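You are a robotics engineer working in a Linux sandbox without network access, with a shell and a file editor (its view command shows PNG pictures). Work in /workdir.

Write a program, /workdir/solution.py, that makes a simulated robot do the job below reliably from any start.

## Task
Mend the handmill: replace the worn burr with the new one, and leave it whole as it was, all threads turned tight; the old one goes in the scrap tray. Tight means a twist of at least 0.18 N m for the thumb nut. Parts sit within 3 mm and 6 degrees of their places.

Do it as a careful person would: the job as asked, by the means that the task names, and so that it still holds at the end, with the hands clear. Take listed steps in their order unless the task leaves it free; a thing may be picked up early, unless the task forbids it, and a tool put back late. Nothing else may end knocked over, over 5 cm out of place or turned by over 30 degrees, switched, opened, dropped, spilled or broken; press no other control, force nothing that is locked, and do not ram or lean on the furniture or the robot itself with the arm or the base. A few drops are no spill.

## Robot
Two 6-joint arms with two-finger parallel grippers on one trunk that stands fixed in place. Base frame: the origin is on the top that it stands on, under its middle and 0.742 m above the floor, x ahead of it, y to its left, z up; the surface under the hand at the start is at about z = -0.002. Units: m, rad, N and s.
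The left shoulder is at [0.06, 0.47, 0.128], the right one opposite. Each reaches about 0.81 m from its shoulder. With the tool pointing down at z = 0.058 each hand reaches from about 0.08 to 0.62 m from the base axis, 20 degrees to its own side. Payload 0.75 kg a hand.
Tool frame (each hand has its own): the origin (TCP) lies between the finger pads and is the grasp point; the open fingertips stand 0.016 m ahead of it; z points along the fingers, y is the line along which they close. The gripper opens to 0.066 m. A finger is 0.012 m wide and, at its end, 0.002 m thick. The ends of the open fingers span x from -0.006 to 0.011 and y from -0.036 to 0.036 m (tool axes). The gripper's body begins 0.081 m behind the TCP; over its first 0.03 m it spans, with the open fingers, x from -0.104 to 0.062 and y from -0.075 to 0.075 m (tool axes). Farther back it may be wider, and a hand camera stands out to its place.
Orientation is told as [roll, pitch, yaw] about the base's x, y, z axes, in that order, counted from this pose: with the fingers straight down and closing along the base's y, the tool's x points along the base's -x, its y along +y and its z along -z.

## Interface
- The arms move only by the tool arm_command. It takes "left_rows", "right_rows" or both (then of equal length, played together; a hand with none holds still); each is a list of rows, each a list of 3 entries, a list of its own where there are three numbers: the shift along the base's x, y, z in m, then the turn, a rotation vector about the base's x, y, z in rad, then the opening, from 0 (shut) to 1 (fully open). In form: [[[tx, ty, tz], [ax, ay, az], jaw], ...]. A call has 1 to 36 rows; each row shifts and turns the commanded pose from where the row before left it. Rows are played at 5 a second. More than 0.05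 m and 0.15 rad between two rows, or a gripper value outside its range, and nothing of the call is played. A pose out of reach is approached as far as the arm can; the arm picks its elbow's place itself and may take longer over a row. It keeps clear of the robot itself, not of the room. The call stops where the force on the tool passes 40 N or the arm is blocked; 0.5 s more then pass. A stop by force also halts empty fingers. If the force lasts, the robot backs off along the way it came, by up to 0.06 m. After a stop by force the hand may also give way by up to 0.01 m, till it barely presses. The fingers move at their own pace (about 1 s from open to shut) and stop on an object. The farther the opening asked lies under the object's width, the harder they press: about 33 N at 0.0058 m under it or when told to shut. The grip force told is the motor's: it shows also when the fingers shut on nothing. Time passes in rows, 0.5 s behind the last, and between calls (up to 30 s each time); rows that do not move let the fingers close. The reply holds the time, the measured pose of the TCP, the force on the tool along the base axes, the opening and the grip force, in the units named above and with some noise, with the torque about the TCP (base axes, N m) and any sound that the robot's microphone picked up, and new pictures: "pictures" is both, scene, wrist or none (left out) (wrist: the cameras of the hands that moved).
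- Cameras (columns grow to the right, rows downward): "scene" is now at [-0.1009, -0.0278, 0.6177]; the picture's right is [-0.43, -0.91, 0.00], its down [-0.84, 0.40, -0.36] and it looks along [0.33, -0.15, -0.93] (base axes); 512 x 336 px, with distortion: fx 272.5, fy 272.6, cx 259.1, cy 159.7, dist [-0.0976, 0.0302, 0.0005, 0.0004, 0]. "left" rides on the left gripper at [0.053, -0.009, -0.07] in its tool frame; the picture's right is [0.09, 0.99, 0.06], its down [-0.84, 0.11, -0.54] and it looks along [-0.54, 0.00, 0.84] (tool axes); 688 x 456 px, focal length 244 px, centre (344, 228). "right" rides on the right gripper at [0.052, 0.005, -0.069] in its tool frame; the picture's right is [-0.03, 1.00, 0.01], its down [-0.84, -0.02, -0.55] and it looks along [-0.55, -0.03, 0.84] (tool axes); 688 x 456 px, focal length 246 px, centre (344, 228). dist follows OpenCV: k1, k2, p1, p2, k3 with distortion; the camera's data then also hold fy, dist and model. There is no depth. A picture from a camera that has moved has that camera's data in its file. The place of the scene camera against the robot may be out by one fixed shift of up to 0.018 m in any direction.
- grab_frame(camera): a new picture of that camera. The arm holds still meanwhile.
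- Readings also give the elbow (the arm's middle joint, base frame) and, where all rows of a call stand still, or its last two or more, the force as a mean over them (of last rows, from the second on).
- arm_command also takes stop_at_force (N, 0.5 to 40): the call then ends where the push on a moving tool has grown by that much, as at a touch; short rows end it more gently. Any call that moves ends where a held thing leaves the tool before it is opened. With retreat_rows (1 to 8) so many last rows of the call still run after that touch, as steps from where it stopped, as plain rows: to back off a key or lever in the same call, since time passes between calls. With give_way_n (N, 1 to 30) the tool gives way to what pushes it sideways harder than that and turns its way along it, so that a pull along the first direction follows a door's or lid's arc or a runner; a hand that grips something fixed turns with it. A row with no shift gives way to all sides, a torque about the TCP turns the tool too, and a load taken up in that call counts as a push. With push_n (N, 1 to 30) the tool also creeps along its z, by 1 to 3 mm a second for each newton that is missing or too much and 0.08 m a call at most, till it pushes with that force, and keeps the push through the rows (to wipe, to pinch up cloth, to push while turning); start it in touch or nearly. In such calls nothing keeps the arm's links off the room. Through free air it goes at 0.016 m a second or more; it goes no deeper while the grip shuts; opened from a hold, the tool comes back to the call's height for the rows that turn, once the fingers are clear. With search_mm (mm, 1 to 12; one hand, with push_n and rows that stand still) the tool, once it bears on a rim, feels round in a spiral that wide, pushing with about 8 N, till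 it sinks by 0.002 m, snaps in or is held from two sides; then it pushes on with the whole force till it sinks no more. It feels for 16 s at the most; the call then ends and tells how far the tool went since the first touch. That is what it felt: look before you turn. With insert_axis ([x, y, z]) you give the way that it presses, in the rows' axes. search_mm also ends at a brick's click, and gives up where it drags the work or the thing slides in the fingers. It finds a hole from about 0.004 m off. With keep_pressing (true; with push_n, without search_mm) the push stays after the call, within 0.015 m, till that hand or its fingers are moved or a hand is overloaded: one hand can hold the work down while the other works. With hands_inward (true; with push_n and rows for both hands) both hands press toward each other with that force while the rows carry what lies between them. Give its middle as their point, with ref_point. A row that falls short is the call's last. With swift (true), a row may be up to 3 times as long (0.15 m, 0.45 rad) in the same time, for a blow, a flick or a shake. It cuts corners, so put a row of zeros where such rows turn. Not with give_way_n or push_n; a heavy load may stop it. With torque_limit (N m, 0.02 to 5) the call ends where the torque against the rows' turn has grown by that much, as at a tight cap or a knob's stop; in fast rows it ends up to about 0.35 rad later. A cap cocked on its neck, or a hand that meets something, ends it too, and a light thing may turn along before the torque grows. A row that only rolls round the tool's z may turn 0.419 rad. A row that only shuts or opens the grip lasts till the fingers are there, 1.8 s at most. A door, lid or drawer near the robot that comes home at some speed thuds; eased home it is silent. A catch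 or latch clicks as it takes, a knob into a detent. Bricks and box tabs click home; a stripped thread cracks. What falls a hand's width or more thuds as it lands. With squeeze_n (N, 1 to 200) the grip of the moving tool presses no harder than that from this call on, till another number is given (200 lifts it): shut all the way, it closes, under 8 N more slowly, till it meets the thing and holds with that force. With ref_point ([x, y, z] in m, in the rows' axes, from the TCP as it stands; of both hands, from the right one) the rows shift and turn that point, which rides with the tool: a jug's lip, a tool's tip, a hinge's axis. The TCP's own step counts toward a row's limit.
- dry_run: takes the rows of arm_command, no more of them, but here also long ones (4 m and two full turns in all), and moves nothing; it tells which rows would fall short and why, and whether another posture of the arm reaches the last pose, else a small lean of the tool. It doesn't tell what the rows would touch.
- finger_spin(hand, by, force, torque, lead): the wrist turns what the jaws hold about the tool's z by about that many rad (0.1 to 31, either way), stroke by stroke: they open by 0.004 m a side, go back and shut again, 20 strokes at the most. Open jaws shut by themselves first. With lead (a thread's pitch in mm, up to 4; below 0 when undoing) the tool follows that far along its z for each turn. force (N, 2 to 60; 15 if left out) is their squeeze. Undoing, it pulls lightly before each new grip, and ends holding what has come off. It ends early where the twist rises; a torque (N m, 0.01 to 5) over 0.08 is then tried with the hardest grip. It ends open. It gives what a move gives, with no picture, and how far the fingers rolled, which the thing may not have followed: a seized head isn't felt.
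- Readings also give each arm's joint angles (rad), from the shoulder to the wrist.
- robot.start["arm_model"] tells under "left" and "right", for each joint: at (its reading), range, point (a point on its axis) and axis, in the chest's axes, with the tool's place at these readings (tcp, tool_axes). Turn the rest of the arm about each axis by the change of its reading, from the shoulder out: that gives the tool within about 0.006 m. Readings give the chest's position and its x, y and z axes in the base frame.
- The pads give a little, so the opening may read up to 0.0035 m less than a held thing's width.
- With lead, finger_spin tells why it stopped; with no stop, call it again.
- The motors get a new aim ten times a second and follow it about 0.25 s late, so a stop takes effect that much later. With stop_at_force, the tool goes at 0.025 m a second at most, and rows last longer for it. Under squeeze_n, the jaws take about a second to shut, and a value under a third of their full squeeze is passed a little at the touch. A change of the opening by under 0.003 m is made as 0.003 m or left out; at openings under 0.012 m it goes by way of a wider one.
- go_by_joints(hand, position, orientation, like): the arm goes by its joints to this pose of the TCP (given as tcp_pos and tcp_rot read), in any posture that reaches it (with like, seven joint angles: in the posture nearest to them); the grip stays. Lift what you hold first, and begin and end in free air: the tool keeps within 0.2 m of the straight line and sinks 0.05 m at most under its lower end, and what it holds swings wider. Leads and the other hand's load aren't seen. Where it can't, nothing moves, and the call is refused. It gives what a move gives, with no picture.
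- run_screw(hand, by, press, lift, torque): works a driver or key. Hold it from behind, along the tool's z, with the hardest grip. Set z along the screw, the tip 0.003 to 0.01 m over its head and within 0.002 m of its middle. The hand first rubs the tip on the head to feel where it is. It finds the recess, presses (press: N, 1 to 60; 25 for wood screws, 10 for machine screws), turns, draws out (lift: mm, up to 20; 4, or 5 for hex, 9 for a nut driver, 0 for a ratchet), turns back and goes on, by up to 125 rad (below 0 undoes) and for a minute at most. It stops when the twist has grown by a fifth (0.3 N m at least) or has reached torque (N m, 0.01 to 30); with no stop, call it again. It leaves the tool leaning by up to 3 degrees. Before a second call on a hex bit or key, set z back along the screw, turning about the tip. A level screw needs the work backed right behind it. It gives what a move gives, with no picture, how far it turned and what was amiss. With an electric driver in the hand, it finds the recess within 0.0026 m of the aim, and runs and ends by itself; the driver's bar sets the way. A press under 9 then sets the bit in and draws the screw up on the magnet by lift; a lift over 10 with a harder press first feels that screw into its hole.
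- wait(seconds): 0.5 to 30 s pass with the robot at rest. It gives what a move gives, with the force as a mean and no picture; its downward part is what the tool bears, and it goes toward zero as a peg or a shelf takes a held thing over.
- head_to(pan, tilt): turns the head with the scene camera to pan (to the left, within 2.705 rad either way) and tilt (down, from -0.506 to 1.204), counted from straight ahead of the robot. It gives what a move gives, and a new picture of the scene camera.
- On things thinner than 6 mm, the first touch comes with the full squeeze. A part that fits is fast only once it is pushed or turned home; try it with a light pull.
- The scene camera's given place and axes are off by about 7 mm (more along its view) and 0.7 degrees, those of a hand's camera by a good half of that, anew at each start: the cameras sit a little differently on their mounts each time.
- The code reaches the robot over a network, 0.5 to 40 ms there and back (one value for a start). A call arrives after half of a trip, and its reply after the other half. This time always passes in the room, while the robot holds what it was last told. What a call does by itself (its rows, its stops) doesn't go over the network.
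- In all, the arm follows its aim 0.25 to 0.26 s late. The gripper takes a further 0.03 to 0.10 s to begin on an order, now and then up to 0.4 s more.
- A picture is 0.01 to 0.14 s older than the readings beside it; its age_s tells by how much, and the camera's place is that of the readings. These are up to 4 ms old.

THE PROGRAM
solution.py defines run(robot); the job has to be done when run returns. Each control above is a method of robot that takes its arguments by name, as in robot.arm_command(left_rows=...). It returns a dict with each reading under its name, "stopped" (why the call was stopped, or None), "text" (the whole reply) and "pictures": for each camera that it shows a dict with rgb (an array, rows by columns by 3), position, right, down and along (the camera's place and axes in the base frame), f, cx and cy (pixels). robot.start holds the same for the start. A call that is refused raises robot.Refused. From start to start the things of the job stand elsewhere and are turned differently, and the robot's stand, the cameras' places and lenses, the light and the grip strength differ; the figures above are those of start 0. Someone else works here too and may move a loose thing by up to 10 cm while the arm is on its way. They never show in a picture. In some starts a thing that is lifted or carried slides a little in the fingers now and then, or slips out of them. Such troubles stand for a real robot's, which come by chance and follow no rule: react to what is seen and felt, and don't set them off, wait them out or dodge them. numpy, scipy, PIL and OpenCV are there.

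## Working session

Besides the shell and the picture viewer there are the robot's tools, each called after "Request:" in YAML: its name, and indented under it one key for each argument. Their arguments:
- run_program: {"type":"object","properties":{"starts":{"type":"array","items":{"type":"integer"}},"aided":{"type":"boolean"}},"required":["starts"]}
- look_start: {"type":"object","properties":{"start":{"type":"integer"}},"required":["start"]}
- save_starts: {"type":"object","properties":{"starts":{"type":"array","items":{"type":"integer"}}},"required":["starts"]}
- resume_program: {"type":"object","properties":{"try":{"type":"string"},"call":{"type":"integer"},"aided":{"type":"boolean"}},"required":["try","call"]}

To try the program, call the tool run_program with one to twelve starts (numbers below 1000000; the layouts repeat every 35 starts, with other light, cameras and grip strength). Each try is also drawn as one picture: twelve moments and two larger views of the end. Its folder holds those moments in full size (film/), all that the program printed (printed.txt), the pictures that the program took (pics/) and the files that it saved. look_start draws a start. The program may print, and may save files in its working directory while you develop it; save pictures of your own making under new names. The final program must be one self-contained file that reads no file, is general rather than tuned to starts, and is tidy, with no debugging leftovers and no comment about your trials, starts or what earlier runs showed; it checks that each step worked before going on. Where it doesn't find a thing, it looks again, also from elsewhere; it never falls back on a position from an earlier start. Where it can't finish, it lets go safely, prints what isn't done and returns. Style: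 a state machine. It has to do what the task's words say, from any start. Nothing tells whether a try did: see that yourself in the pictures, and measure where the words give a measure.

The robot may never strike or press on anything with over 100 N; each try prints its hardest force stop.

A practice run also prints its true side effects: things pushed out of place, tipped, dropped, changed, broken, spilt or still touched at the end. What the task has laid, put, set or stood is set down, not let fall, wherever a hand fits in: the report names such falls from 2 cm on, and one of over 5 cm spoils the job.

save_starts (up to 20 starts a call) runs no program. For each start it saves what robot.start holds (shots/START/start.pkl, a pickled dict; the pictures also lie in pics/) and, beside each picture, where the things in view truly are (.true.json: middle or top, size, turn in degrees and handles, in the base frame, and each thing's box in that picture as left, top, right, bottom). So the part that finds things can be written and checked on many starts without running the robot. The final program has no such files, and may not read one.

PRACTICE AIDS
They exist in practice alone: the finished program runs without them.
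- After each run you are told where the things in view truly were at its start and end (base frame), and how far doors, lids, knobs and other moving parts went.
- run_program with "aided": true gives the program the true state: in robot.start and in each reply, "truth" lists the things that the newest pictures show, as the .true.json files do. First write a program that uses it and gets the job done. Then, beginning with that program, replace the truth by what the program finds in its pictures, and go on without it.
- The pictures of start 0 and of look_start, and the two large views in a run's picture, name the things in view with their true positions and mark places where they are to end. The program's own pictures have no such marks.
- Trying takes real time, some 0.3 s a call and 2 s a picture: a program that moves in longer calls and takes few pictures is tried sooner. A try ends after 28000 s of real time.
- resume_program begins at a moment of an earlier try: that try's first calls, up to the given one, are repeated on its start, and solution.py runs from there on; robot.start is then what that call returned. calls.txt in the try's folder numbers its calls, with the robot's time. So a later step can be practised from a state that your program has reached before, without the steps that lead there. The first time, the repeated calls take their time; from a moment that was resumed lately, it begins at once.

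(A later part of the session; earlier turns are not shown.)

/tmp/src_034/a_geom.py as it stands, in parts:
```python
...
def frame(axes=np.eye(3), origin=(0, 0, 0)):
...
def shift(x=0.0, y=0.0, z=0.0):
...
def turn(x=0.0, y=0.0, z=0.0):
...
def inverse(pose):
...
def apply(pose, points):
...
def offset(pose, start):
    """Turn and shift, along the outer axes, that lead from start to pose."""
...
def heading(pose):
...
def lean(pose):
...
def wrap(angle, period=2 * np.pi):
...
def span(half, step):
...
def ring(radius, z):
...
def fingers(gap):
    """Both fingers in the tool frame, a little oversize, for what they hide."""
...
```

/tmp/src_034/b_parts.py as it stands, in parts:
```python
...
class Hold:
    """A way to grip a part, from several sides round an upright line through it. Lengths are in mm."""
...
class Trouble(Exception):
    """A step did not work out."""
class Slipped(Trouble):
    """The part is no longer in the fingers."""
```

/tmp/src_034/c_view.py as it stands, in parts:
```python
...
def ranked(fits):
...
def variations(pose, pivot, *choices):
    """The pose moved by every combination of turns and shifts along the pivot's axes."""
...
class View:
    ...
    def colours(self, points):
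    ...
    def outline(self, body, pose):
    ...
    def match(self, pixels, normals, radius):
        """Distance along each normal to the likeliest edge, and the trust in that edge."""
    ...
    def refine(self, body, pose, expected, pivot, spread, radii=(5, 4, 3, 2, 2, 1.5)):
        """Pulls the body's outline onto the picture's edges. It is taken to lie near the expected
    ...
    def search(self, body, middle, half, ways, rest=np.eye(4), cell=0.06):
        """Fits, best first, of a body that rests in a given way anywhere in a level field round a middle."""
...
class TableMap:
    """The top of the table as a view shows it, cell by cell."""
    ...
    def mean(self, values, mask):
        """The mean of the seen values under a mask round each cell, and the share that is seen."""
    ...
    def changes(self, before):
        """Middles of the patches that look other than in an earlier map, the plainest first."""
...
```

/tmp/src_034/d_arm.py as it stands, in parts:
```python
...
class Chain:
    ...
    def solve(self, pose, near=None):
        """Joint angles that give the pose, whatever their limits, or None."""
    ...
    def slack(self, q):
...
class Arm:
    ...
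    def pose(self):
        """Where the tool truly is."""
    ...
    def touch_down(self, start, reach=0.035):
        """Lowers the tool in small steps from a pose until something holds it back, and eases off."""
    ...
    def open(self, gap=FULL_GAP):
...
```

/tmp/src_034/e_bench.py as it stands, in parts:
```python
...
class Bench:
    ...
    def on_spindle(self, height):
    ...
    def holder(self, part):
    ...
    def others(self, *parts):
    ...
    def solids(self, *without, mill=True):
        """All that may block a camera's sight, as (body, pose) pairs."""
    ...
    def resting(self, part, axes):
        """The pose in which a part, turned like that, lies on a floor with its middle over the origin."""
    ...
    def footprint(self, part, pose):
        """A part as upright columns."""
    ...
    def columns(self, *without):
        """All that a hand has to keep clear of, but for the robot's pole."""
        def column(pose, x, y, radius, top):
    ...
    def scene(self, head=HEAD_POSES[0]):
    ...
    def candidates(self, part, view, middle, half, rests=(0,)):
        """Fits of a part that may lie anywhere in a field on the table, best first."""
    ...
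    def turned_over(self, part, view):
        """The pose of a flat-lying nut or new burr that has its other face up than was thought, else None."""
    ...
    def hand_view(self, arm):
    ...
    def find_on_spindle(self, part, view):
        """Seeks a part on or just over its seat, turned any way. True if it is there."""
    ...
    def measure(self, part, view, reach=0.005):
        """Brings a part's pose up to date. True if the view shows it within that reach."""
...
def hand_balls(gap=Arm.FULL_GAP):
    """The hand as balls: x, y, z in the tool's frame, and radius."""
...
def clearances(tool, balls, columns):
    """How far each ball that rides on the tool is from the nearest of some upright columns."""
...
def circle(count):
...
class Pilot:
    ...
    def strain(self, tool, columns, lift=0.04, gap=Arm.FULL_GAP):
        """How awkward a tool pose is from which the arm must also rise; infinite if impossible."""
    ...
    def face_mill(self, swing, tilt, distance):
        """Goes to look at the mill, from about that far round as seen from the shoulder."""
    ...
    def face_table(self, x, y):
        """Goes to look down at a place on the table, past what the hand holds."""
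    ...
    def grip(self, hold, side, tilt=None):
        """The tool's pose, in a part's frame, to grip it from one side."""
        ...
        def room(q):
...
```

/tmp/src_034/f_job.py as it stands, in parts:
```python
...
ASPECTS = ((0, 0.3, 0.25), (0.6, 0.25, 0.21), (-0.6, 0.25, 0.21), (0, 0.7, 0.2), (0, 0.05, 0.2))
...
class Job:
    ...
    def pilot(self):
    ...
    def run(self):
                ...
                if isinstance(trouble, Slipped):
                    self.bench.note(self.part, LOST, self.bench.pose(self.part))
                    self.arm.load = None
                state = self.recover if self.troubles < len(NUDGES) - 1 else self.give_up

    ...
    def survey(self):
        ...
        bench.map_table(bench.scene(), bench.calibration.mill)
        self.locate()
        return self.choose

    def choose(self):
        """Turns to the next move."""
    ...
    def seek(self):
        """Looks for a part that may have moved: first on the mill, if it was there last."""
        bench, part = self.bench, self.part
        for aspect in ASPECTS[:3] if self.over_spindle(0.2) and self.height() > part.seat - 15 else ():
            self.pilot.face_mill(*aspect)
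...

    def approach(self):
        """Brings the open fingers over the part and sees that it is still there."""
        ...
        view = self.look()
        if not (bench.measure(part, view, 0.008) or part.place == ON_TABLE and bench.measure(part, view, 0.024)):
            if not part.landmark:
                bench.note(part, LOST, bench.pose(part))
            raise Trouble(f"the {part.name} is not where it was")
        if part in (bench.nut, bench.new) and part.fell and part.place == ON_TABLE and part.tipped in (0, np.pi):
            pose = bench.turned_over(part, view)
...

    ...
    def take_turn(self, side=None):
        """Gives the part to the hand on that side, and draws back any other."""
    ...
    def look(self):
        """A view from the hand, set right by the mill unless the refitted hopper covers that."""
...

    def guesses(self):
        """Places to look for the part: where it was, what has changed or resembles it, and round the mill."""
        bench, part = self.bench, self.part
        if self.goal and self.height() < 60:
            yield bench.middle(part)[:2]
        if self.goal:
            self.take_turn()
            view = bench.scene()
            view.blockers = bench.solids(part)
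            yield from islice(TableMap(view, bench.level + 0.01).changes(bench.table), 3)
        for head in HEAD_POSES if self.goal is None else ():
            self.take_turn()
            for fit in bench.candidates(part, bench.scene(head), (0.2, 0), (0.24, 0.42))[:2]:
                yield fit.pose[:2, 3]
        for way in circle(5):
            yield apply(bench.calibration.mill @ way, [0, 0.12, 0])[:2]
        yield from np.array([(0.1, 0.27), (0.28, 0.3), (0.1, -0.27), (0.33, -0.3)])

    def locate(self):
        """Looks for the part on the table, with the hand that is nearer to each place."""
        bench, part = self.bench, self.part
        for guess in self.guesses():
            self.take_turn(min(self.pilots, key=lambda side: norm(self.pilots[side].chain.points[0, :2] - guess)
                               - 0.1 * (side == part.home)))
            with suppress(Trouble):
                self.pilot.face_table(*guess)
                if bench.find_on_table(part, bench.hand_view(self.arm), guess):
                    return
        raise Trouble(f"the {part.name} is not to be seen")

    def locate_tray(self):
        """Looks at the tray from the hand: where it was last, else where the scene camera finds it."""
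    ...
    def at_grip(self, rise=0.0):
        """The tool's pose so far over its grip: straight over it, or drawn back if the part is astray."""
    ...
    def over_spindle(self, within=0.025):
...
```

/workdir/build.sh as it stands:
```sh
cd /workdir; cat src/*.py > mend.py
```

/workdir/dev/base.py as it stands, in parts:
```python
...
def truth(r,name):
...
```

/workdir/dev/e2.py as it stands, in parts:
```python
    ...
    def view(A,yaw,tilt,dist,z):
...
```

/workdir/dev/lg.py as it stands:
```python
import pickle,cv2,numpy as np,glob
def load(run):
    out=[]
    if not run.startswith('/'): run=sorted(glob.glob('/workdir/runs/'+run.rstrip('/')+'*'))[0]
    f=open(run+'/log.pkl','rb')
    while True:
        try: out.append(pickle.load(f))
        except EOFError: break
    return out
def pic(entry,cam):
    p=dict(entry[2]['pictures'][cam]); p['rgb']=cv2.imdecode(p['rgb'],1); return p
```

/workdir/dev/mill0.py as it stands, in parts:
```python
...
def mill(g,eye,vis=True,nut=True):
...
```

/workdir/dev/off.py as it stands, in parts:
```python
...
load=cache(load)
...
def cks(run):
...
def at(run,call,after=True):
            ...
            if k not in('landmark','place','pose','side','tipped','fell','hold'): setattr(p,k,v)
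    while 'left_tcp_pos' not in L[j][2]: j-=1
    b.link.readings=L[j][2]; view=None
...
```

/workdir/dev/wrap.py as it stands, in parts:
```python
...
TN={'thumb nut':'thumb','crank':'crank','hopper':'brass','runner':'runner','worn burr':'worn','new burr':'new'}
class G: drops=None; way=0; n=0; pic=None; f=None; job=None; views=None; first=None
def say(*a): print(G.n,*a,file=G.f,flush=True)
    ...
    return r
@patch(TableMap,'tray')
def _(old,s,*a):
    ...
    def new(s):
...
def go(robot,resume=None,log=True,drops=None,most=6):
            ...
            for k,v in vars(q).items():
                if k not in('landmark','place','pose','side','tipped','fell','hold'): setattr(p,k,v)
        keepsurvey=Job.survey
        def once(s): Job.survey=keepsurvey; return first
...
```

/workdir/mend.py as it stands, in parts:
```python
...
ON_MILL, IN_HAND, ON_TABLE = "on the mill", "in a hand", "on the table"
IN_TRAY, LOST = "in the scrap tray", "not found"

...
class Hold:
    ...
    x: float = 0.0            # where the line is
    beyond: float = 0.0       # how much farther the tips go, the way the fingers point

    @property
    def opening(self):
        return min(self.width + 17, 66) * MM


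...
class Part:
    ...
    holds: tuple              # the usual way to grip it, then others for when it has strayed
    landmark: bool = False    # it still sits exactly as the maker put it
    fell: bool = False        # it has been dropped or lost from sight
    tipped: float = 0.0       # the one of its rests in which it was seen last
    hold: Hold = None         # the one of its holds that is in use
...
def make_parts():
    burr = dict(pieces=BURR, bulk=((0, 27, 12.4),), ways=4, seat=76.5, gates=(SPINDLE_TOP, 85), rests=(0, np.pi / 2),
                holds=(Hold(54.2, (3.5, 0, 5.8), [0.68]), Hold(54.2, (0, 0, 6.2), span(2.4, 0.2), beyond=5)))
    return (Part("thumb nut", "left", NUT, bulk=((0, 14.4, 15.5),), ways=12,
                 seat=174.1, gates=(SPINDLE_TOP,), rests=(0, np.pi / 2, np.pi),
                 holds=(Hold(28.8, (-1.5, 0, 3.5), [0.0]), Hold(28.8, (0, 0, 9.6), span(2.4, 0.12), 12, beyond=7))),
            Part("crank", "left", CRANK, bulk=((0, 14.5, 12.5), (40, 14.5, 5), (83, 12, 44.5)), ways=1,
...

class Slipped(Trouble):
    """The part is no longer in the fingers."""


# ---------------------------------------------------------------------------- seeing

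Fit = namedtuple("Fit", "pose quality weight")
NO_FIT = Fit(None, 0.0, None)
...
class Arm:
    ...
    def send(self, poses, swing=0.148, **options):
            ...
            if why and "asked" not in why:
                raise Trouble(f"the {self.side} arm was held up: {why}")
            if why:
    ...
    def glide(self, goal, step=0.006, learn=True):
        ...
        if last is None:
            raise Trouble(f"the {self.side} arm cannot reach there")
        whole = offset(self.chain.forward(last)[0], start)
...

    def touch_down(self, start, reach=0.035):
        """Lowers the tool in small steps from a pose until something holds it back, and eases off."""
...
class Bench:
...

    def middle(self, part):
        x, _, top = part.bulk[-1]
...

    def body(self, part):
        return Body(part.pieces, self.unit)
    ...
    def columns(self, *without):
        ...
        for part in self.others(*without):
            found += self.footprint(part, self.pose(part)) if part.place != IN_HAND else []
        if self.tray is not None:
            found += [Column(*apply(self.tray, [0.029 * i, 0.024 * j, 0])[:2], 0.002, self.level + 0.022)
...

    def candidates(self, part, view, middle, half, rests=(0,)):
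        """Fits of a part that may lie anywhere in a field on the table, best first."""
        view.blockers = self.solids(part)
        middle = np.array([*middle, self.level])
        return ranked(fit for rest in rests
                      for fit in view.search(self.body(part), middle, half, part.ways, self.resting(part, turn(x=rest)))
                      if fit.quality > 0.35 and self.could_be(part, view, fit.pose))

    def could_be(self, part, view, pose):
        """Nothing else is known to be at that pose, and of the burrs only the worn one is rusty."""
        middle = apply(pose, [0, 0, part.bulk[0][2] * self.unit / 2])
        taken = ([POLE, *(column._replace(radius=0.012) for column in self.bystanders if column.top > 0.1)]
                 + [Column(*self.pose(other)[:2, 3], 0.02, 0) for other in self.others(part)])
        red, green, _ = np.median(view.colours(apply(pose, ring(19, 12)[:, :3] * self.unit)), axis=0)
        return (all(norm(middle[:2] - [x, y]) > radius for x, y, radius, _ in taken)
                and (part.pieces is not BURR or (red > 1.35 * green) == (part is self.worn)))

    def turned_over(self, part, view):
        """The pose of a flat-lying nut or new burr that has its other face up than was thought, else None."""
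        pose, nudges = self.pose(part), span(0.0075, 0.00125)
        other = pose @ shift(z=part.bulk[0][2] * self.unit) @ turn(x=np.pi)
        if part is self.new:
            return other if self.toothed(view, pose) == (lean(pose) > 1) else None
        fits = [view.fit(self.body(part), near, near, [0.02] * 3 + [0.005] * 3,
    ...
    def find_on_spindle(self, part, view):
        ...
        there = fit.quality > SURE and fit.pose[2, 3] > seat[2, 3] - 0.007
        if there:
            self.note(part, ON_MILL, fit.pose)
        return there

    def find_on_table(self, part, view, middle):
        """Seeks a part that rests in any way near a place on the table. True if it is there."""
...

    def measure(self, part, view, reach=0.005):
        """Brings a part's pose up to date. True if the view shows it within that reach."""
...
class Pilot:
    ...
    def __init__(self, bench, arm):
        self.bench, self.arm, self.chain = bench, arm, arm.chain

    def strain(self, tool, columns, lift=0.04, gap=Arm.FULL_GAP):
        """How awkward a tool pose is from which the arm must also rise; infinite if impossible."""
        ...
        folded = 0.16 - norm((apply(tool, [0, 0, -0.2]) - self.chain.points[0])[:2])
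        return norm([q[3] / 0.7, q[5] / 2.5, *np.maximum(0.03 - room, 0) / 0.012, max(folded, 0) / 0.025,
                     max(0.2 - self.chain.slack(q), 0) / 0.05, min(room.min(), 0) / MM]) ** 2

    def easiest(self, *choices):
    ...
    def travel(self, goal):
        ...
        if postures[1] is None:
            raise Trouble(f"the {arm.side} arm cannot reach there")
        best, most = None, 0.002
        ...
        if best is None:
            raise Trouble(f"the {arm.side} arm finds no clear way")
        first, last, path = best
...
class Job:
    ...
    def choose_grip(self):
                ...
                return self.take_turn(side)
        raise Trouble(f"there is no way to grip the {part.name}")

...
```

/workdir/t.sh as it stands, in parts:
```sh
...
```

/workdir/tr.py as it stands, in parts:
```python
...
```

View /workdir/pics/a.png

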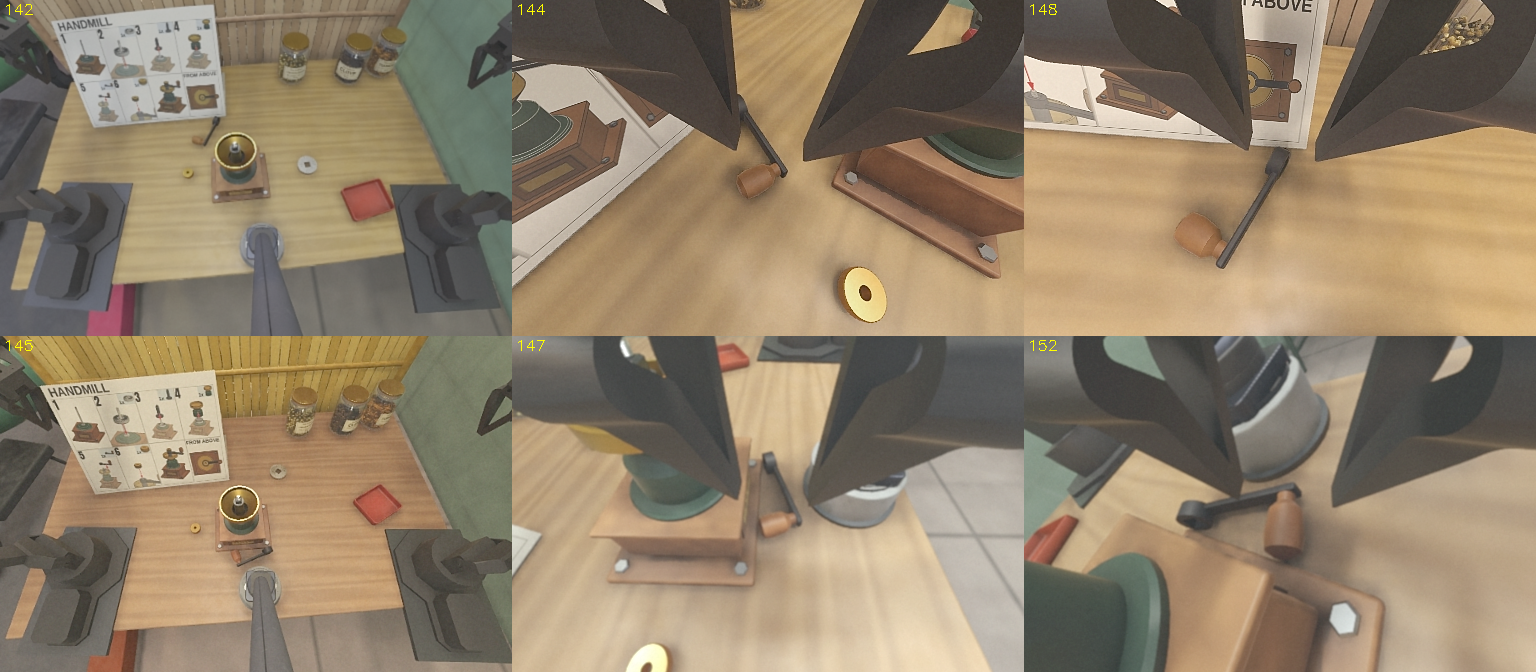

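```bash
cd /workdir && export OMP_NUM_THREADS=1 OPENBLAS_NUM_THREADS=1 && cat > /tmp/c.py <<'E'
import sys; sys.path.insert(0,'/workdir/dev')
from off import *
np.set_printoptions(precision=2)
job,b,v=at('034_start29',157)
part=b.crank; pose=b.pose(part); print(pose, b.calibration.mill[:3,3])
cols=b.columns(part)
for sd in 'left','right':
  P=job.pilots[sd]; print(P.chain.limits.T)
  for hi,hold in enumerate(part.holds[1:]):
    for (si,side),tilt in product(enumerate(circle(hold.sides)),hold.tilts):
        tool=pose@P.grip(hold,side,tilt)
        if abs(tool[2,1])>.6 or tool[2,2]>-.2: continue
        balls=hand_balls(hold.opening)
        c=clearances(tool,balls,cols); p=clearances(tool,balls,[POLE])
        q=P.chain.solve(tool)
        if min(c.min(),p.min()-.018)>-.012: print(sd,hi,si,round(tilt,2),'askew',round(tool[2,1],2),'cols',c.argmin(),round(c.min()*1e3),'pole',round(p.min()*1e3),q, round(P.strain(tool,cols,.04,hold.opening)  ,1))
E
python3 /tmp/c.py
```

```text
[[-0.41  0.01  0.91  0.1 ]
 [ 0.91  0.03  0.41 -0.03]
 [-0.02  1.   -0.02  0.01]
 [ 0.    0.    0.    1.  ]] [ 0.18  0.05 -0.01]
[[-2.98 -1.75  0.45 -1.6   0.25 -2.98]
 [ 2.98  1.15  3.04  1.6   2.13  2.98]]
left 0 2 -1.5 askew 0.52 cols 6 8 pole 45 [ 1.58  0.15  2.28 -0.69  0.22 -0.51] inf
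left 0 2 -1.35 askew 0.52 cols 6 2 pole 59 [ 1.48  0.14  2.32  0.54  0.11 -1.81] inf
left 0 2 -1.2 askew 0.52 cols 2 -5 pole 75 [ 1.37  0.16  2.34  1.45  0.26 -2.81] inf
left 0 8 1.2 askew -0.52 cols 5 -10 pole 68 [1.35 0.16 2.34 1.47 0.28 0.29] inf
left 0 8 1.35 askew -0.52 cols 4 0 pole 55 [1.46 0.14 2.33 0.69 0.11 1.16] inf
left 0 8 1.5 askew -0.52 cols 4 7 pole 42 [ 1.56  0.15  2.29 -0.67  0.21  2.6 ] inf
[[-2.98 -1.75  0.45 -1.6   0.25 -2.98]
 [ 2.98  1.15  3.04  1.6   2.13  2.98]]
right 0 2 -1.5 askew 0.52 cols 6 8 pole 45 None inf
right 0 2 -1.35 askew 0.52 cols 6 2 pole 59 None inf
right 0 2 -1.2 askew 0.52 cols 2 -5 pole 75 None inf
right 0 8 1.2 askew -0.52 cols 5 -10 pole 68 None inf
right 0 8 1.35 askew -0.52 cols 4 0 pole 55 None inf
right 0 8 1.5 askew -0.52 cols 4 7 pole 42 None inf
```

```bash
cd /workdir && cat > /tmp/q.py <<'E'
import re,glob,numpy as np,collections
T=collections.defaultdict(list);F=collections.defaultdict(list)
for f in sorted(glob.glob('/workdir/runs/0[3-9]*/trace.txt')+glob.glob('/workdir/runs/029*/trace.txt')):
    heads={int(l.split()[0]) for l in open(f.replace('trace.txt','calls.txt')) if 'head_to' in l}
    for l in open(f):
        m=re.match(r'(\d+) +cand (.*?) \[\(([\d.]+), array\(\[(.*?)\]\)(?:, (\d+))?\).*\(\[(.*?)\], (\d+)\)$',l)
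        if m and int(m[1]) not in heads:
            p=np.array(eval(m[4]));t=np.array(eval(m[6]))*1e3; ln=int(m[5] or 0)
            ok=np.linalg.norm((p-t)[:2])<(55 if m[2] in('crank','hopper','runner') else 15) and (abs(ln-int(m[7]))<25 or abs(ln-int(m[7]))>160)
            (T if ok else F)[m[2],'flat' if ln<20 or ln>160 else 'side'].append(float(m[3]))
for k in sorted(set(T)|set(F)): print(k,'true',sorted(set(T[k]))[:12],len(T[k]),'false',sorted(set(F[k]))[::-1][:8])
E
python3 /tmp/q.py
```

```text
('crank', 'flat') true [0.8, 0.81, 0.82, 0.83, 0.84, 0.85, 0.86, 0.87, 0.88, 0.89] 14 false [0.48, 0.47, 0.46, 0.44, 0.36]
('crank', 'side') true [0.39, 0.46, 0.48, 0.52, 0.59, 0.68, 0.69, 0.71, 0.74, 0.78, 0.84] 15 false [0.62, 0.51, 0.48, 0.47, 0.44, 0.43, 0.42, 0.4]
('hopper', 'flat') true [0.78, 0.85, 0.86, 0.87, 0.88] 5 false [0.52, 0.51, 0.5, 0.48, 0.46, 0.43, 0.41, 0.38]
('hopper', 'side') true [0.73, 0.74, 0.79] 5 false [0.42, 0.41, 0.37]
('new burr', 'flat') true [0.63, 0.74, 0.75, 0.76, 0.77, 0.8, 0.82, 0.83, 0.84, 0.86, 0.87, 0.88] 27 false [0.51]
('new burr', 'side') true [0.57] 2 false [0.71, 0.66, 0.61, 0.6, 0.59, 0.58, 0.57, 0.56]
('runner', 'flat') true [0.65, 0.74, 0.76, 0.77] 4 false []
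('runner', 'side') true [0.6, 0.62, 0.72, 0.75] 6 false [0.41]
('thumb nut', 'flat') true [0.5, 0.62, 0.72, 0.74, 0.75, 0.77, 0.82, 0.84] 11 false [0.51, 0.48, 0.45, 0.43, 0.4, 0.39, 0.38, 0.35]
('thumb nut', 'side') true [0.48, 0.54, 0.56, 0.69] 9 false [0.67, 0.57, 0.54, 0.53, 0.52, 0.5, 0.49, 0.48]
('worn burr', 'flat') true [0.85] 1 false []
```

```bash
cd /workdir && cat ed.py && cat > /tmp/e.py <<'E'
import sys; sys.path.insert(0,'/workdir'); from ed import *
sub('b','''IN_TRAY, LOST = "in the scrap tray", "not found"''','''IN_TRAY, LODGED, LOST = "in the scrap tray", "lodged beside the spindle", "not found"''')
sub('b','''the way the fingers point

    @property
    def opening(self):
        return min(self.width + 17, 66) * MM''','''the way the fingers point
    play: float = 17.0        # how much wider the fingers are opened

    @property
    def opening(self):
        return min(self.width + self.play, 66) * MM''')
sub('b','''    landmark: bool = False ''','''    nooks: tuple = ()         # where on the mill it can lodge: radius and height of its middle, most slant
    landmark: bool = False ''')
sub('b','''    fell: bool = False        # it has been dropped or lost from sight
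''','''    missed: tuple = ()        # the places where it has been dropped or looked for in vain
''')
sub('b','''                holds=(Hold(54.2, (3.5''','''                nooks=((33, 82, 0.3), (43, 78, 0.3), (53, 73, 0.3)),
                holds=(Hold(54.2, (3.5''')
sub('b','''rests=(0, np.pi / 2, np.pi),
                 holds=(Hold(28.8, (-1.5, 0, 3.5), [0.0]), Hold(28.8, (0, 0, 9.6), span(2.4, 0.12), 12, beyond=7))),''',
'''rests=(0, np.pi / 2, np.pi), nooks=((23, 143, 3),),
                 holds=(Hold(28.8, (-1.5, 0, 3.5), [0.0]),
                        Hold(28.8, (0, 0, 9.6), span(3.12, 0.12), 12, beyond=5.5, play=11))),''')
sub('b','''class Slipped(Trouble):
    """The part is no longer in the fingers."""
''','''class Slipped(Trouble):
    """The part is no longer in the fingers."""


class Hindered(Trouble):
    """An arm cannot get where it is to go."""
''')
sub('d','raise Trouble(f"the {self.side} arm was held up','raise Hindered(f"the {self.side} arm was held up')
sub('d','raise Trouble(f"the {self.side} arm cannot reach','raise Hindered(f"the {self.side} arm cannot reach')
sub('e','raise Trouble(f"the {arm.side} arm cannot reach','raise Hindered(f"the {arm.side} arm cannot reach')
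sub('e','raise Trouble(f"the {arm.side} arm finds no clear','raise Hindered(f"the {arm.side} arm finds no clear')
between('e','    def middle(self, part):','    def body(self, part):','''    def middle(self, part, pose=None):
        x, _, top = part.bulk[-1]
        return apply(self.pose(part) if pose is None else pose, np.array([x, 0, top]) * self.unit / 2)

    def note(self, part, place, pose):
        part.place = place
        part.pose = inverse(self.holder(part)) @ pose

    def note_lost(self, part):
        part.missed += (self.middle(part),)
        self.note(part, LOST, self.pose(part))

    def note_found(self, part, pose):
        lodged = self.middle(part, pose)[2] > self.level + 0.06
        part.tipped = lean(pose) if lodged else min(part.rests, key=lambda rest: abs(rest - lean(pose)))
        self.note(part, LODGED if lodged else ON_TABLE, pose)

''')
sub('e','''            found += self.footprint(part, self.pose(part)) if part.place != IN_HAND else []
''','''            if part is self.hopper and self.nut.place == LODGED:
                found += [column(self.pose(part), x, y, 1.5, top) for x, y, top in ring(44, HOPPER_TOP)[:, :3]]
            elif part.place != IN_HAND:
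                found += self.footprint(part, self.pose(part))
''')
between('e','    def candidates(self','    def turned_over(','''    def candidates(self, part, view, middle, half, rests=(0,)):
        """Fits of a part that may lie anywhere in a field on the table, the likeliest first."""
        view.blockers = self.solids(part)
        middle = np.array([*middle, self.level])
        fits = [fit._replace(quality=fit.quality - self.doubt(part, view, fit.pose)) for rest in rests
                for fit in view.search(self.body(part), middle, half, part.ways, self.resting(part, turn(x=rest)))
                if fit is not NO_FIT]
        return ranked(fit for fit in fits if fit.quality > 0.2)

    def doubt(self, part, view, pose):
        """How much speaks against a fit: other things there, the colour of the other burr, a look that
        was in vain, or edges that match by chance, as those of the mill do and any on the flat."""
        middle, flat = self.middle(part, pose), abs(pose[2, 2])
        mill = Column(*self.calibration.mill[:2, 3], 0.065, 0)
        taken = ([POLE, mill, *(column._replace(radius=0.012) for column in self.bystanders if column.top > 0.1)]
                 + [Column(*self.pose(other)[:2, 3], 0.02, 0) for other in self.others(part)])
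        red, green, _ = np.median(view.colours(apply(pose, ring(19, 12)[:, :3] * self.unit)), axis=0)
        return (sum(norm(middle[:2] - [x, y]) < radius for x, y, radius, _ in taken)
                + (part.pieces is BURR and (red > 1.35 * green) != (part is self.worn))
                + 0.1 * sum(norm(middle - place) < 0.025 for place in part.missed[1:])
                + 0.1 * flat + 0.15 * (1 - flat) * (norm(middle[:2] - mill[:2]) < 0.1))

''')
between('e','    def find_on_table(','    def measure(','''    def find_lodged(self, part, view):
        """The best fit of a part that has fallen on the mill and slants toward the spindle or away."""
        view.blockers = self.solids(part)
        body, nudges, places = self.body(part), span(0.005, 0.0025), []
        for (radius, height, most), way in product(part.nooks, circle(24)):
            middle = self.on_spindle(height) @ way @ shift(x=radius * self.unit)
            for rest in (turn(y=slant) @ shift(*-self.middle(part, frame())) for slant in span(most, 0.3)):
                place = view.best(body, middle, 0, 0, 0, nudges, nudges, nudges, rest=rest)
                places.append(place._replace(pose=place.pose @ rest))
        return ranked([NO_FIT] + [view.refine(body, pose, pose, pose, [0.1] * 3 + [0.003] * 3)
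                                  for pose, _, _ in ranked(places)[:12]])[0]

    def find_on_table(self, part, view, middle):
        """The best fit of a part that rests in any way near a place on the table."""
        best = NO_FIT
        for half, rests in (0.12, part.rests[:1]), (0, part.rests[1:]), (0.06, part.rests[1:]):
            if best.quality < 0.68:
                best = ranked([best, *self.candidates(part, view, middle, (half, half), rests)])[0]
        return best

''')
E
python3 /tmp/e.py; sh build.sh; sed -i "s/'tipped','fell','hold')/'tipped','missed','hold')/" dev/off.py dev/wrap.py
cat > /tmp/c.py <<'E'
import sys,time; sys.path.insert(0,'/workdir/dev')
from off import *
for run,calls in eval(sys.argv[1]):
  for c in calls:
    job,b,v=at(run,c); part=getattr(b,sys.argv[2]); t0=time.time(); f=b.find_lodged(part,v)
    t=truth(load(run)[c][2],{'nut':'thumb'}.get(sys.argv[2],sys.argv[2]))
    if f.pose is None: print(run,c,None); continue
    print(run,c,round(f.quality,2),len(v.outline(b.body(part),f.pose)[0]),b.middle(part,f.pose)*1e3,round(np.degrees(lean(f.pose))),t and (t['centre'],t['tilt']),round(time.time()-t0))
E
export OMP_NUM_THREADS=1 OPENBLAS_NUM_THREADS=1; grep grab runs/034_start30/calls.txt | head -5 | tr '\n' ' '; python3 /tmp/c.py "[('034_start30',[138,140,142]),('034_start32',[634,636,638])]" nut
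```

```text
def sub(f,a,b):
    p='/workdir/src/'+[x for x in __import__('os').listdir('/workdir/src') if x.startswith(f)][0] if '/' not in f else '/workdir/'+f
    s=open(p).read(); assert s.count(a)==1,(s.count(a),a); open(p,'w').write(s.replace(a,b))
def between(f,a,z,b):
    p='/workdir/src/'+[x for x in __import__('os').listdir('/workdir/src') if x.startswith(f)][0] if '/' not in f else '/workdir/'+f
    s=open(p).read(); assert s.count(a)==1,(s.count(a),a); i=s.index(a); j=s.index(z,i+1); open(p,'w').write(s[:i]+b+s[j:])
5 16.7 s grab_frame 7 22.0 s grab_frame 9 29.1 s grab_frame 11 35.4 s grab_frame 13 41.0 s grab_frame 034_start30 138 0.7 45 [210.2  41.5 124.6] 6 ([0.209, 0.043, 0.133], 5) 2
034_start30 140 0.8 57 [212.   43.1 125.4] 4 ([0.209, 0.043, 0.133], 5) 2
034_start30 142 0.78 57 [207.8  42.6 125.8] 6 ([0.209, 0.043, 0.133], 5) 2
034_start32 634 0.49 46 [166.8  78.2 143.8] 91 ([0.162, 0.084, 0.149], 93) 2
034_start32 636 0.55 33 [171.7  73.  152.6] 68 ([0.162, 0.084, 0.149], 93) 2
034_start32 638 0.65 78 [165.5  81.5 148.8] 94 ([0.162, 0.084, 0.149], 93) 2
```

```bash
cd /workdir && export OMP_NUM_THREADS=1 OPENBLAS_NUM_THREADS=1; cat > /tmp/c2.py <<'E'
import sys,time; sys.path.insert(0,'/workdir/dev')
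from off import *
import os
for d in sorted(glob.glob('/workdir/runs/'+sys.argv[1]+'*')):
  run=os.path.basename(d); calls=[int(l.split()[0]) for l in open(d+'/calls.txt') if 'grab' in l][:3]; out=[]
  ck=[c[0] for c in cks(run) if c[1]=='choose'][0]
  for c in calls:
    job,b,v=at(run,c); part=b.nut; f=b.find_lodged(part,v)
    out.append(f.pose is not None and (round(float(f.quality),2),len(v.outline(b.body(part),f.pose)[0]),round(np.degrees(lean(f.pose)))))
  print(run,out); load.cache_clear(); cks.cache_clear()
E
python3 /tmp/c2.py 030 > /tmp/o1 & python3 /tmp/c2.py 034; wait; cat /tmp/o1; grep -A3 -h 'SEEK .* burr' runs/03[24]*/trace.txt | grep -c mill
```

```text
034_start27 [(0.45, 33, 48), (0.44, 64, 15), (0.47, 64, 2)]
034_start29 [(0.41, 35, 48), (0.49, 69, 7), (0.41, 48, 66)]
034_start3 [(0.4, 73, 153), (0.45, 70, 5), (0.58, 46, 62)]
034_start30 [(0.42, 30, 84), (0.45, 70, 15), (0.4, 44, 2)]
034_start31 [(0.55, 35, 90), (0.24, 47, 70), (0.42, 51, 34)]
034_start32 [(0.41, 35, 83), (0.43, 73, 4), (0.44, 53, 48)]
034_start34 [(0.35, 56, 68), (0.3, 33, 52), (0.53, 51, 46)]
034_start5 [(0.47, 27, 104), (0.45, 59, 39), (0.45, 43, 37)]
030_start12 [(0.38, 41, 62), (0.45, 67, 3), (0.44, 48, 46)]
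030_start13 [(0.43, 19, 137), (0.47, 80, 5), (0.44, 50, 37)]
030_start14 [(0.38, 43, 2), (0.44, 67, 4), (0.39, 52, 51)]
030_start17 [(0.35, 22, 34), (0.36, 56, 34), (0.43, 41, 54)]
030_start18 [(0.36, 27, 36), (0.48, 54, 35), (0.51, 37, 60)]
030_start19 [(0.45, 48, 48), (0.44, 67, 5), (0.58, 42, 49)]
030_start20 [(0.45, 58, 54), (0.44, 55, 33), (0.51, 51, 36)]
030_start21 [(0.41, 25, 153), (0.48, 80, 3), (0.44, 50, 68)]
030_start22 [(0.38, 35, 122), (0.4, 57, 34), (0.57, 36, 62)]
030_start23 [(0.34, 33, 52), (0.46, 76, 4), (0.43, 46, 70)]
030_start24 [(0.42, 21, 138), (0.42, 65, 14), (0.4, 42, 69)]
030_start28 [(0.4, 30, 48), (0.44, 70, 2), (0.5, 60, 51)]
6
```

```bash
cd /workdir && cat > /tmp/e.py <<'E'
import sys; sys.path.insert(0,'/workdir'); from ed import *
between('e','    def find_lodged(','    def find_on_table(','''    def find_lodged(self, part, views):
        """The best fit in several views of a part that has fallen on the mill and slants toward the spindle
        or away."""
        body, nudges, places, fits = self.body(part), span(0.005, 0.0025), [], [NO_FIT]
        for view in views:
            view.blockers = self.solids(part)
        for (radius, height, most), way in product(part.nooks, circle(24)):
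            middle = self.on_spindle(height) @ way @ shift(x=radius * self.unit)
            for slant in span(most, 0.3):
                near = middle @ turn(y=slant) @ shift(*-self.middle(part, frame()))
                poses = variations(near, middle, 0, 0, 0, nudges, nudges, nudges)
                scores = sum(view.scores(body, near, poses) for view in views)
                places.append(Fit(poses[scores.argmax()], scores.max(), None))
        for pose, _, _ in ranked(places)[:12]:
            each = ranked(view.refine(body, pose, pose, pose, [0.06] * 3 + [0.002] * 3, (3, 2, 2, 1.5)) for view in views)
            fits.append(each[0]._replace(quality=np.mean([fit.quality for fit in each])))
        return ranked(fits)[0]

''')
E
python3 /tmp/e.py; sh build.sh
cat > /tmp/c2.py <<'E'
import sys,time; sys.path.insert(0,'/workdir/dev')
from off import *
import os
def one(run,calls,name='nut'):
  vs=[at(run,c) for c in calls]; b=vs[-1][1]; part=getattr(b,name); f=b.find_lodged(part,[v[2] for v in vs])
  print(run,round(float(f.quality),2),round(np.degrees(lean(f.pose))),b.middle(part,f.pose)*1e3); load.cache_clear(); cks.cache_clear()
if sys.argv[1]=='034': one('034_start30',[138,140,142]); one('034_start32',[634,636,638])
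for d in sorted(glob.glob('/workdir/runs/'+sys.argv[1]+'*')):
  one(os.path.basename(d),[int(l.split()[0]) for l in open(d+'/calls.txt') if 'grab' in l][:3])
E
export OMP_NUM_THREADS=1 OPENBLAS_NUM_THREADS=1; python3 /tmp/c2.py 030 > /tmp/o1 & python3 /tmp/c2.py 034; wait; cut -d' ' -f2 /tmp/o1 | tr '\n' ' ';  grep -A3 'SEEK .* burr' runs/03[24]*/trace.txt | grep mill | cut -c1-60
```

```text
034_start30 0.74 6 [208.1  43.9 127.7]
034_start32 0.51 92 [165.6  81.1 148.1]
034_start27 0.29 2 [167.2  42.3 142.2]
034_start29 0.32 47 [159.5  31.7 144.6]
034_start3 0.24 17 [153.1  38.9 133.6]
034_start30 0.3 22 [174.6  14.3 133. ]
034_start31 0.24 69 [188.8  68.  125.2]
034_start32 0.29 2 [123.6  56.2 152.9]
034_start34 0.28 4 [148.5  35.4 153.8]
034_start5 0.29 49 [177.1  26.6 141. ]
0.31 0.3 0.28 0.31 0.3 0.34 0.33 0.28 0.26 0.29 0.28 0.31 runs/032_start29/trace.txt-306    mill r q0.70 raw [ 2.9 -2.
runs/032_start29/trace.txt-310    mill r q0.76 raw [ 0.6  0.
runs/032_start3/trace.txt-276    mill r q0.76 raw [ 2.4 -0.9
runs/032_start3/trace.txt-280    mill r q0.80 raw [-0.2  0.4
runs/034_start31/trace.txt-359    mill r q0.68 raw [  0.4 -1
runs/034_start31/trace.txt-363    mill r q0.77 raw [ 1.5 -1.
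```

```bash
cd /workdir && cat > /tmp/e.py <<'E'
import sys; sys.path.insert(0,'/workdir'); from ed import *
sub('e','''quality=np.mean([fit.quality for fit in each])))''','''quality=np.mean([fit.quality for fit in each]) + 0.1))''')
sub('e','''        self.bench, self.arm, self.chain = bench, arm, arm.chain
''','''        self.bench, self.arm, self.chain = bench, arm, arm.chain
        self.shunned = []
''')
sub('e','''        return norm([q[3] / 0.7, q[5] / 2.5, *np.maximum(0.03 - room, 0) / 0.012, max(folded, 0) / 0.025,
                     max(0.2 - self.chain.slack(q), 0) / 0.05, min(room.min(), 0) / MM]) ** 2
''','''        failed = [12 * np.exp(-norm(offset(tool, other) / np.repeat([0.4, 0.06], 3)) ** 2) for other in self.shunned]
        return norm([q[3] / 0.7, q[5] / 2.5, *np.maximum(0.03 - room, 0) / 0.012, max(folded, 0) / 0.025,
                     max(0.2 - self.chain.slack(q), 0) / 0.05, min(room.min(), 0) / MM, *failed]) ** 2
''')
sub('d','def touch_down(self, start, reach=0.035):','def touch_down(self, start, reach=0.06):')
sub('f','''                    self.bench.note(self.part, LOST, self.bench.pose(self.part))
                    self.arm.load = None
''','''                    self.bench.note_lost(self.part)
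                    self.arm.load = None
                elif isinstance(trouble, Hindered) and state in (self.approach, self.take) and self.part.missed:
                    self.pilot.shunned.append(self.at_grip())
''')
sub('f','''        self.locate()
        return self.choose
''','''        self.locate()
        bench.table.seen &= ~bench.table.near(bench.new.pose, 0.04)
        return self.choose
''')
between('f','''        bench, part = self.bench, self.part
        for aspect in ASPECTS[:3]''','    def approach(self):','''        bench, part, views = self.bench, self.part, []
        for aspect in ASPECTS[:3] if self.over_spindle(0.2) and (self.height() > 60 or self.troubles > 1) else ():
            self.take_turn(part.home)
            self.pilot.face_mill(*aspect)
            views.append(self.look())
            if bench.find_on_spindle(part, views[-1]):
                if part is bench.crank:
                    bench.runner.pose = turn(z=heading(part.pose))
                return self.approach
        self.locate(bench.find_lodged(part, views) if views else NO_FIT)
        if part.place == LODGED and bench.crank.place == ON_MILL:
            later = self.moves[2:] if self.goal == ON_TABLE else [(bench.crank, ON_MILL), (part, ON_MILL)]
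            self.moves = [(bench.crank, ON_TABLE), (part, ON_TABLE), *later]
            return self.choose
        return self.approach

''')
sub('f','''        if not (bench.measure(part, view, 0.008) or part.place == ON_TABLE and bench.measure(part, view, 0.024)):
            if not part.landmark:
                bench.note(part, LOST, bench.pose(part))''','''        if not (bench.measure(part, view, 0.008) or part.place == ON_TABLE and bench.measure(part, view, 0.024)):
            if not part.landmark:
                bench.note_lost(part)''')
sub('f','and part.fell and part.place','and part.missed and part.place')
sub('f','''            bench.note(part, LOST, bench.pose(part))
            raise Trouble(f"the {part.name} did not stay''','''            bench.note_lost(part)
            raise Trouble(f"the {part.name} did not stay''')
between('f','    def guesses(self):','    def locate_tray(','''    def guesses(self):
        """Places to look for the part: where it was, what has changed or resembles it, and round the mill."""
        bench, part = self.bench, self.part
        if self.goal:
            yield from [bench.middle(part)[:2]] * (not self.over_spindle(0.07))
            self.take_turn()
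            view = bench.scene()
            view.blockers = bench.solids(part)
            yield from islice(TableMap(view, bench.level + 0.01).changes(bench.table), 3)
        for head in HEAD_POSES[:1] if self.goal else HEAD_POSES:
            self.take_turn()
            for fit in bench.candidates(part, bench.scene(head), (0.2, 0), (0.24, 0.42))[:2]:
                yield fit.pose[:2, 3]
        for way in circle(5):
            yield apply(bench.calibration.mill @ way, [0, 0.12, 0])[:2]
        yield from np.array([(0.1, 0.27), (0.28, 0.3), (0.1, -0.27), (0.33, -0.3)])

    def locate(self, best=NO_FIT):
        """Looks for the part on the table, with the hand that is nearer to each place, until it is sure."""
        bench, part, guesses = self.bench, self.part, self.guesses()
        while best.quality < SURE + 0.1 and (guess := next(guesses, None)) is not None:
            self.take_turn(min(self.pilots, key=lambda side: norm(self.pilots[side].chain.points[0, :2] - guess)
                               - 0.1 * (side == part.home)))
            with suppress(Trouble):
                self.pilot.face_table(*guess)
                best = ranked([best, bench.find_on_table(part, bench.hand_view(self.arm), guess)])[0]
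        if best.quality < SURE:
            raise Trouble(f"the {part.name} is not to be seen")
        bench.note_found(part, best.pose)

''')
sub('e','''        if there:
            self.note(part, ON_MILL, fit.pose)''','''        if there:
            part.tipped = 0
            self.note(part, ON_MILL, fit.pose)''')
sub('dev/wrap.py','''@patch(TableMap,'tray')''','''@patch(Bench,'find_lodged')
def _(old,s,part,views):
    f=old(s,part,views)
    if f.pose is not None: say('   lodged',round(float(f.quality),2),s.middle(part,f.pose)*1e3,round(np.degrees(lean(f.pose))),(t:=truth(G.pic,TN[part.name])) and (t['centre'],t['tilt']))
    return f
@patch(TableMap,'tray')''')
E
python3 /tmp/e.py; sh build.sh; grep -n "fell\|could_be" src/*.py dev/*.py; python3 --version; grep -n "def choose_grip" -A8 src/f_job.py
```

```text
Python 3.13.15
351:    def choose_grip(self):
352-        """The usual grip if that will do; else any, of either hand, that can set the part down anew."""
353-        part = self.part
354-        if part is self.bench.nut and part.place == ON_MILL:
355-            self.grip = self.stroke(undoing=self.goal != ON_MILL)[0]
356-            return
357-        choices = [] if part.tipped else [(part.home, part.holds[:1])]
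358-        if part.place != ON_MILL:
359-            choices += [(side, part.holds[1:]) for side in sorted(self.pilots, key=lambda side: side != part.home)]
```

```bash
cd /workdir && cat > /tmp/e.py <<'E'
import sys; sys.path.insert(0,'/workdir'); from ed import *
sub('f','''state in (self.approach, self.take) and self.part.missed:''','''state in (self.approach, self.take):''')
sub('f','''        if best.quality < SURE:
            raise Trouble(f"the {part.name} is not to be seen")''','''        if best.quality < SURE - 0.05:
            raise Trouble(f"the {part.name} is not to be seen")''')
sub('f','''        raise Trouble(f"there is no way to grip the {part.name}")''','''        if part.place != ON_MILL:
            self.bench.note_lost(part)
        raise Trouble(f"there is no way to grip the {part.name}")''')
E
python3 /tmp/e.py; sh build.sh
cat > solution.py <<'E'
import sys; sys.path.insert(0,'/workdir/dev')
import wrap
def run(robot): wrap.go(robot,resume=('034_start32',631))
E
python3 - <<'E'
import sys; sys.path.insert(0,'/workdir'); from ed import *
sub('dev/wrap.py','''        keepsurvey=''','''        for pl in job.pilots.values(): pl.shunned=getattr(pl,'shunned',[])
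        for p in job.bench.parts:
            if getattr(p,'fell',0) and not p.missed: p.missed=(np.zeros(3),)
        keepsurvey=''')
sub('dev/off.py','''    while 'left_tcp_pos' ''','''    for pl in job.pilots.values(): pl.shunned=getattr(pl,'shunned',[])
    while 'left_tcp_pos' ''')
E
```

```text
(no output)
```

Request:
resume_program:
  try: "034_start32"
  call: 631
  aided: true

```text
start 32: the program ran to its end; ended at 1762 s after 217 calls; force stops 0; side effects: quern hopper was dropped, not set down; quern burr was dropped, not set down; quern runner was dropped, not set down; picture: runs/035_start32/film.png
truly, at the start (base frame, m): new burr middle [0.225, -0.12, 0.005], turned 163.0 degrees; runner with its shaft middle [0.145, 0.074, 0.137], turned -92.0 degrees; brass hopper middle [0.145, 0.074, 0.116], turned -92.0 degrees; crank middle [0.143, 0.03, 0.189], turned -92.0 degrees; thumb nut middle [0.145, 0.074, 0.192], turned 177.0 degrees; scrap tray top [0.015, -0.265, 0.003], turned -80.0 degrees; sealed herb jar middle [0.45, -0.196, 0.074], turned -61.0 degrees; sealed herb jar middle [0.483, -0.312, 0.074], turned -70.0 degrees; leaflet middle [0.407, 0.374, 0.142], turned -91.0 degrees; sealed herb jar middle [0.511, -0.453, 0.074], turned -14.0 degrees
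truly, at the end (base frame, m): runner with its shaft middle [0.144, 0.074, 0.137], turned -92.0 degrees; brass hopper middle [0.149, 0.074, 0.118], turned 14.0 degrees; crank middle [0.172, 0.239, 0.022], turned -44.0 degrees; thumb nut middle [0.165, 0.074, 0.146], turned -91.0 degrees; worn burr middle [0.015, -0.265, 0.009], turned 180.0 degrees; scrap tray top [0.015, -0.265, 0.003], turned -80.0 degrees; leaflet middle [0.407, 0.374, 0.142], turned -91.0 degrees; sealed herb jar middle [0.483, -0.312, 0.074], turned -70.0 degrees; sealed herb jar middle [0.45, -0.196, 0.074], turned -61.0 degrees; sealed herb jar middle [0.511, -0.453, 0.074], turned -14.0 degrees; scrap tray middle [0.015, -0.265, 0.009], turned -80.0 degrees
Trouble: the fingers missed the thumb nut.
Trouble: the thumb nut is not where it was.
Trouble: the thumb nut is not where it was.
Trouble: the thumb nut is not between the fingers.
Trouble: the thumb nut is not between the fingers.
Trouble: the thumb nut is not between the fingers.
Trouble: the thumb nut is not where it was.
Trouble: the thumb nut is not where it was.
Trouble: the fingers missed the thumb nut.
Not done: putting the thumb nut on the table; it is on the table.
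Not done: putting the crank on the mill; it is on the table.
Not done: putting the thumb nut on the mill; it is on the table.
```

```bash
cd /workdir && ./t.sh 035 0 100 | sed -E 's/ d \[[^]]*\]//' | grep -v -E ' mill |push' | head -70; python3 tr.py 035 30 100 thumb brass
```

```text
0 SEEK thumb nut clock 1162.9
7 lodged 0.63 [165.2 81.2 149.3] 96 ([0.162, 0.084, 0.149], 93)
7 CHOOSE thumb nut clock 1179.8
7 SEEK crank clock 1179.8
9 APPROACH crank clock 1189.4
12 crank q0.83 [-1.1 -0. 1.1] r[-0.5 6.3 0.3] ERR [0.5 0.7 -0.3] yaw -0 tilt 6/6
12 TAKE crank clock 1193.8
14 settle 2 [-2.8 -1.6 -0.9 -1.2 -0.3 -0.3]
16 crank q0.78 [-1.1 0.2 1.1] r[-0.3 6.2 0.3] ERR [0.7 0.7 -0.2] yaw -0 tilt 6/6
19 settle 3 [6.2 -2.4 1.4 0.2 0.3 -1.4]
20 shut 0.0133 33.0
20 LIFT crank clock 1203.6
22 settle 1 [10.8 2.1 -6.1 -0.3 0.1 -4.1]
23 crank q0.72 [30.2 0. 3.] r[179.6 -16.9 -179.9] ERR [-0. 0.4 0.] yaw 0 tilt 7/7
23 PARK crank clock 1206.9
28 crank q0.82 [30.2 -0.1 2.9] r[179.6 -17. 180.] ERR [1.1 -0.4 1.1] yaw -0 tilt 1/2
35 settle 7 [5.1 4.5 -32. -2.1 -0.3 0.5]
37 RELEASE crank clock 1227.8
40 CHECK crank clock 1232.0
41 crank q0.84 [140. 263.1 -0.7] r[0.3 -0.3 -44.4] ERR [1.1 -0.4 1.5] yaw -0 tilt 0/0
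41 CHOOSE crank clock 1232.0
41 APPROACH thumb nut clock 1232.0
46 thumb nut lodged beside the spindle q0.61 [157.9 77. 148.7] r[-176.9 85. -151.6] ERR [0.5 0.4 -0.5] yaw 8 tilt 95
46 TAKE thumb nut clock 1245.3
48 settle 2 [7.8 -2.9 7.5 0.9 0.9 -1.1]
50 thumb nut lodged beside the spindle q0.57 [158.1 76.5 149.3] r[-172.8 85.7 -150.7] ERR [0.9 0.5 0.2] yaw 9 tilt 94
51 settle 1 [-24. -0.9 38.9 12.6 5.9 15.9]
52 shut 0.0 17.1
52 RECOVER thumb nut clock 1252.1
54 APPROACH thumb nut clock 1255.3
59 thumb nut lodged beside the spindle q0.43 [158.1 76.5 149.3] r[-172.8 85.7 -150.7] ERR [-2.1 9.5 3.2] yaw 0 tilt 94/90
59 RECOVER thumb nut clock 1260.1
61 SEEK thumb nut clock 1262.9
68 lodged 0.59 [169. 69.3 143.7] 88 ([0.165, 0.074, 0.146], 90)
70 face left 0.172 0.23
72 cand thumb nut [(0.21, array([214.2, 136.3, -0.8]), 0)] ([0.165, 0.074, 0.146], 90)
72 cand thumb nut [(0.56, array([176.1, 217.7, 16.7]), 94), (0.53, array([175.9, 218.1, 17.2]), 93)] ([0.165, 0.074, 0.146], 90)
72 cand thumb nut [(0.56, array([176.1, 217.7, 16.7]), 94), (0.53, array([175.9, 218.1, 17.2]), 93)] ([0.165, 0.074, 0.146], 90)
72 face left 0.292 0.07
75 cand thumb nut [] ([0.165, 0.074, 0.146], 90)
75 cand thumb nut [] ([0.165, 0.074, 0.146], 90)
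75 cand thumb nut [] ([0.165, 0.074, 0.146], 90)
78 face right 0.051 -0.307
80 cand thumb nut [] ([0.165, 0.074, 0.146], 90)
80 cand thumb nut [(0.32, array([66.9, -307. , 13.9]), 86), (0.31, array([31.8, -334.7, 11.7]), 96)] ([0.165, 0.074, 0.146], 90)
80 cand thumb nut [(0.45, array([-33.5, -281.9, 14.2]), 85), (0.4, array([-15.3, -282.3, 14.1]), 88)] ([0.165, 0.074, 0.146], 90)
83 cand thumb nut [] ([0.165, 0.074, 0.146], 90)
83 face left 0.268 0.065
86 cand thumb nut [] ([0.165, 0.074, 0.146], 90)
86 cand thumb nut [(0.23, array([223.9, 76.4, 16.3]), 99)] ([0.165, 0.074, 0.146], 90)
86 cand thumb nut [(0.31, array([185.7, 134.4, 22.9]), 92), (0.3, array([189.5, 133.2, 15.4]), 89)] ([0.165, 0.074, 0.146], 90)
86 face left 0.19 0.182
90 cand thumb nut [(0.41, array([109.6, 124.8, -0.2]), 0), (0.27, array([211.8, 135.9, -3.8]), 0)] ([0.165, 0.074, 0.146], 90)
90 cand thumb nut [(0.61, array([174.2, 215.9, 18.6]), 90), (0.58, array([174. , 215.8, 19.]), 90)] ([0.165, 0.074, 0.146], 90)
90 cand thumb nut [(0.59, array([168.2, 249.7, 18.3]), 89), (0.59, array([168.2, 249.7, 18.4]), 90)] ([0.165, 0.074, 0.146], 90)
90 APPROACH thumb nut clock 1373.3
95 thumb nut q0.40 [174.2 215.9 18.6] r[89.8 0.1 135.6] ERR [12.1 151.6 -126.8] yaw -13 tilt 90/90
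95 thumb nut q0.40 [174.2 215.9 18.6] r[89.8 0.1 135.6] ERR [12.1 151.6 -126.8] yaw -13 tilt 90/90
95 RECOVER thumb nut clock 1393.0
97 SEEK thumb nut clock 1396.3
30 arm_ [('brass', [146, 74, 116], 35.0, 0)]
46 grab [('thumb', [162, 84, 149], -70.0, 92), ('brass', [146, 74, 116], 35.0, 0)]
49 arm_ [('thumb', [162, 83, 149], -70.0, 91), ('brass', [145, 73, 116], 35.0, 0)]
52 arm_ [('thumb', [164, 77, 147], -70.0, 90), ('brass', [148, 74, 118], 13.0, 3)]
53 arm_ [('thumb', [165, 75, 146], -92.0, 90), ('brass', [150, 74, 119], 16.0, 4)]
54 arm_ [('thumb', [165, 74, 146], -91.0, 90), ('brass', [149, 74, 118], 14.0, 2)]
```

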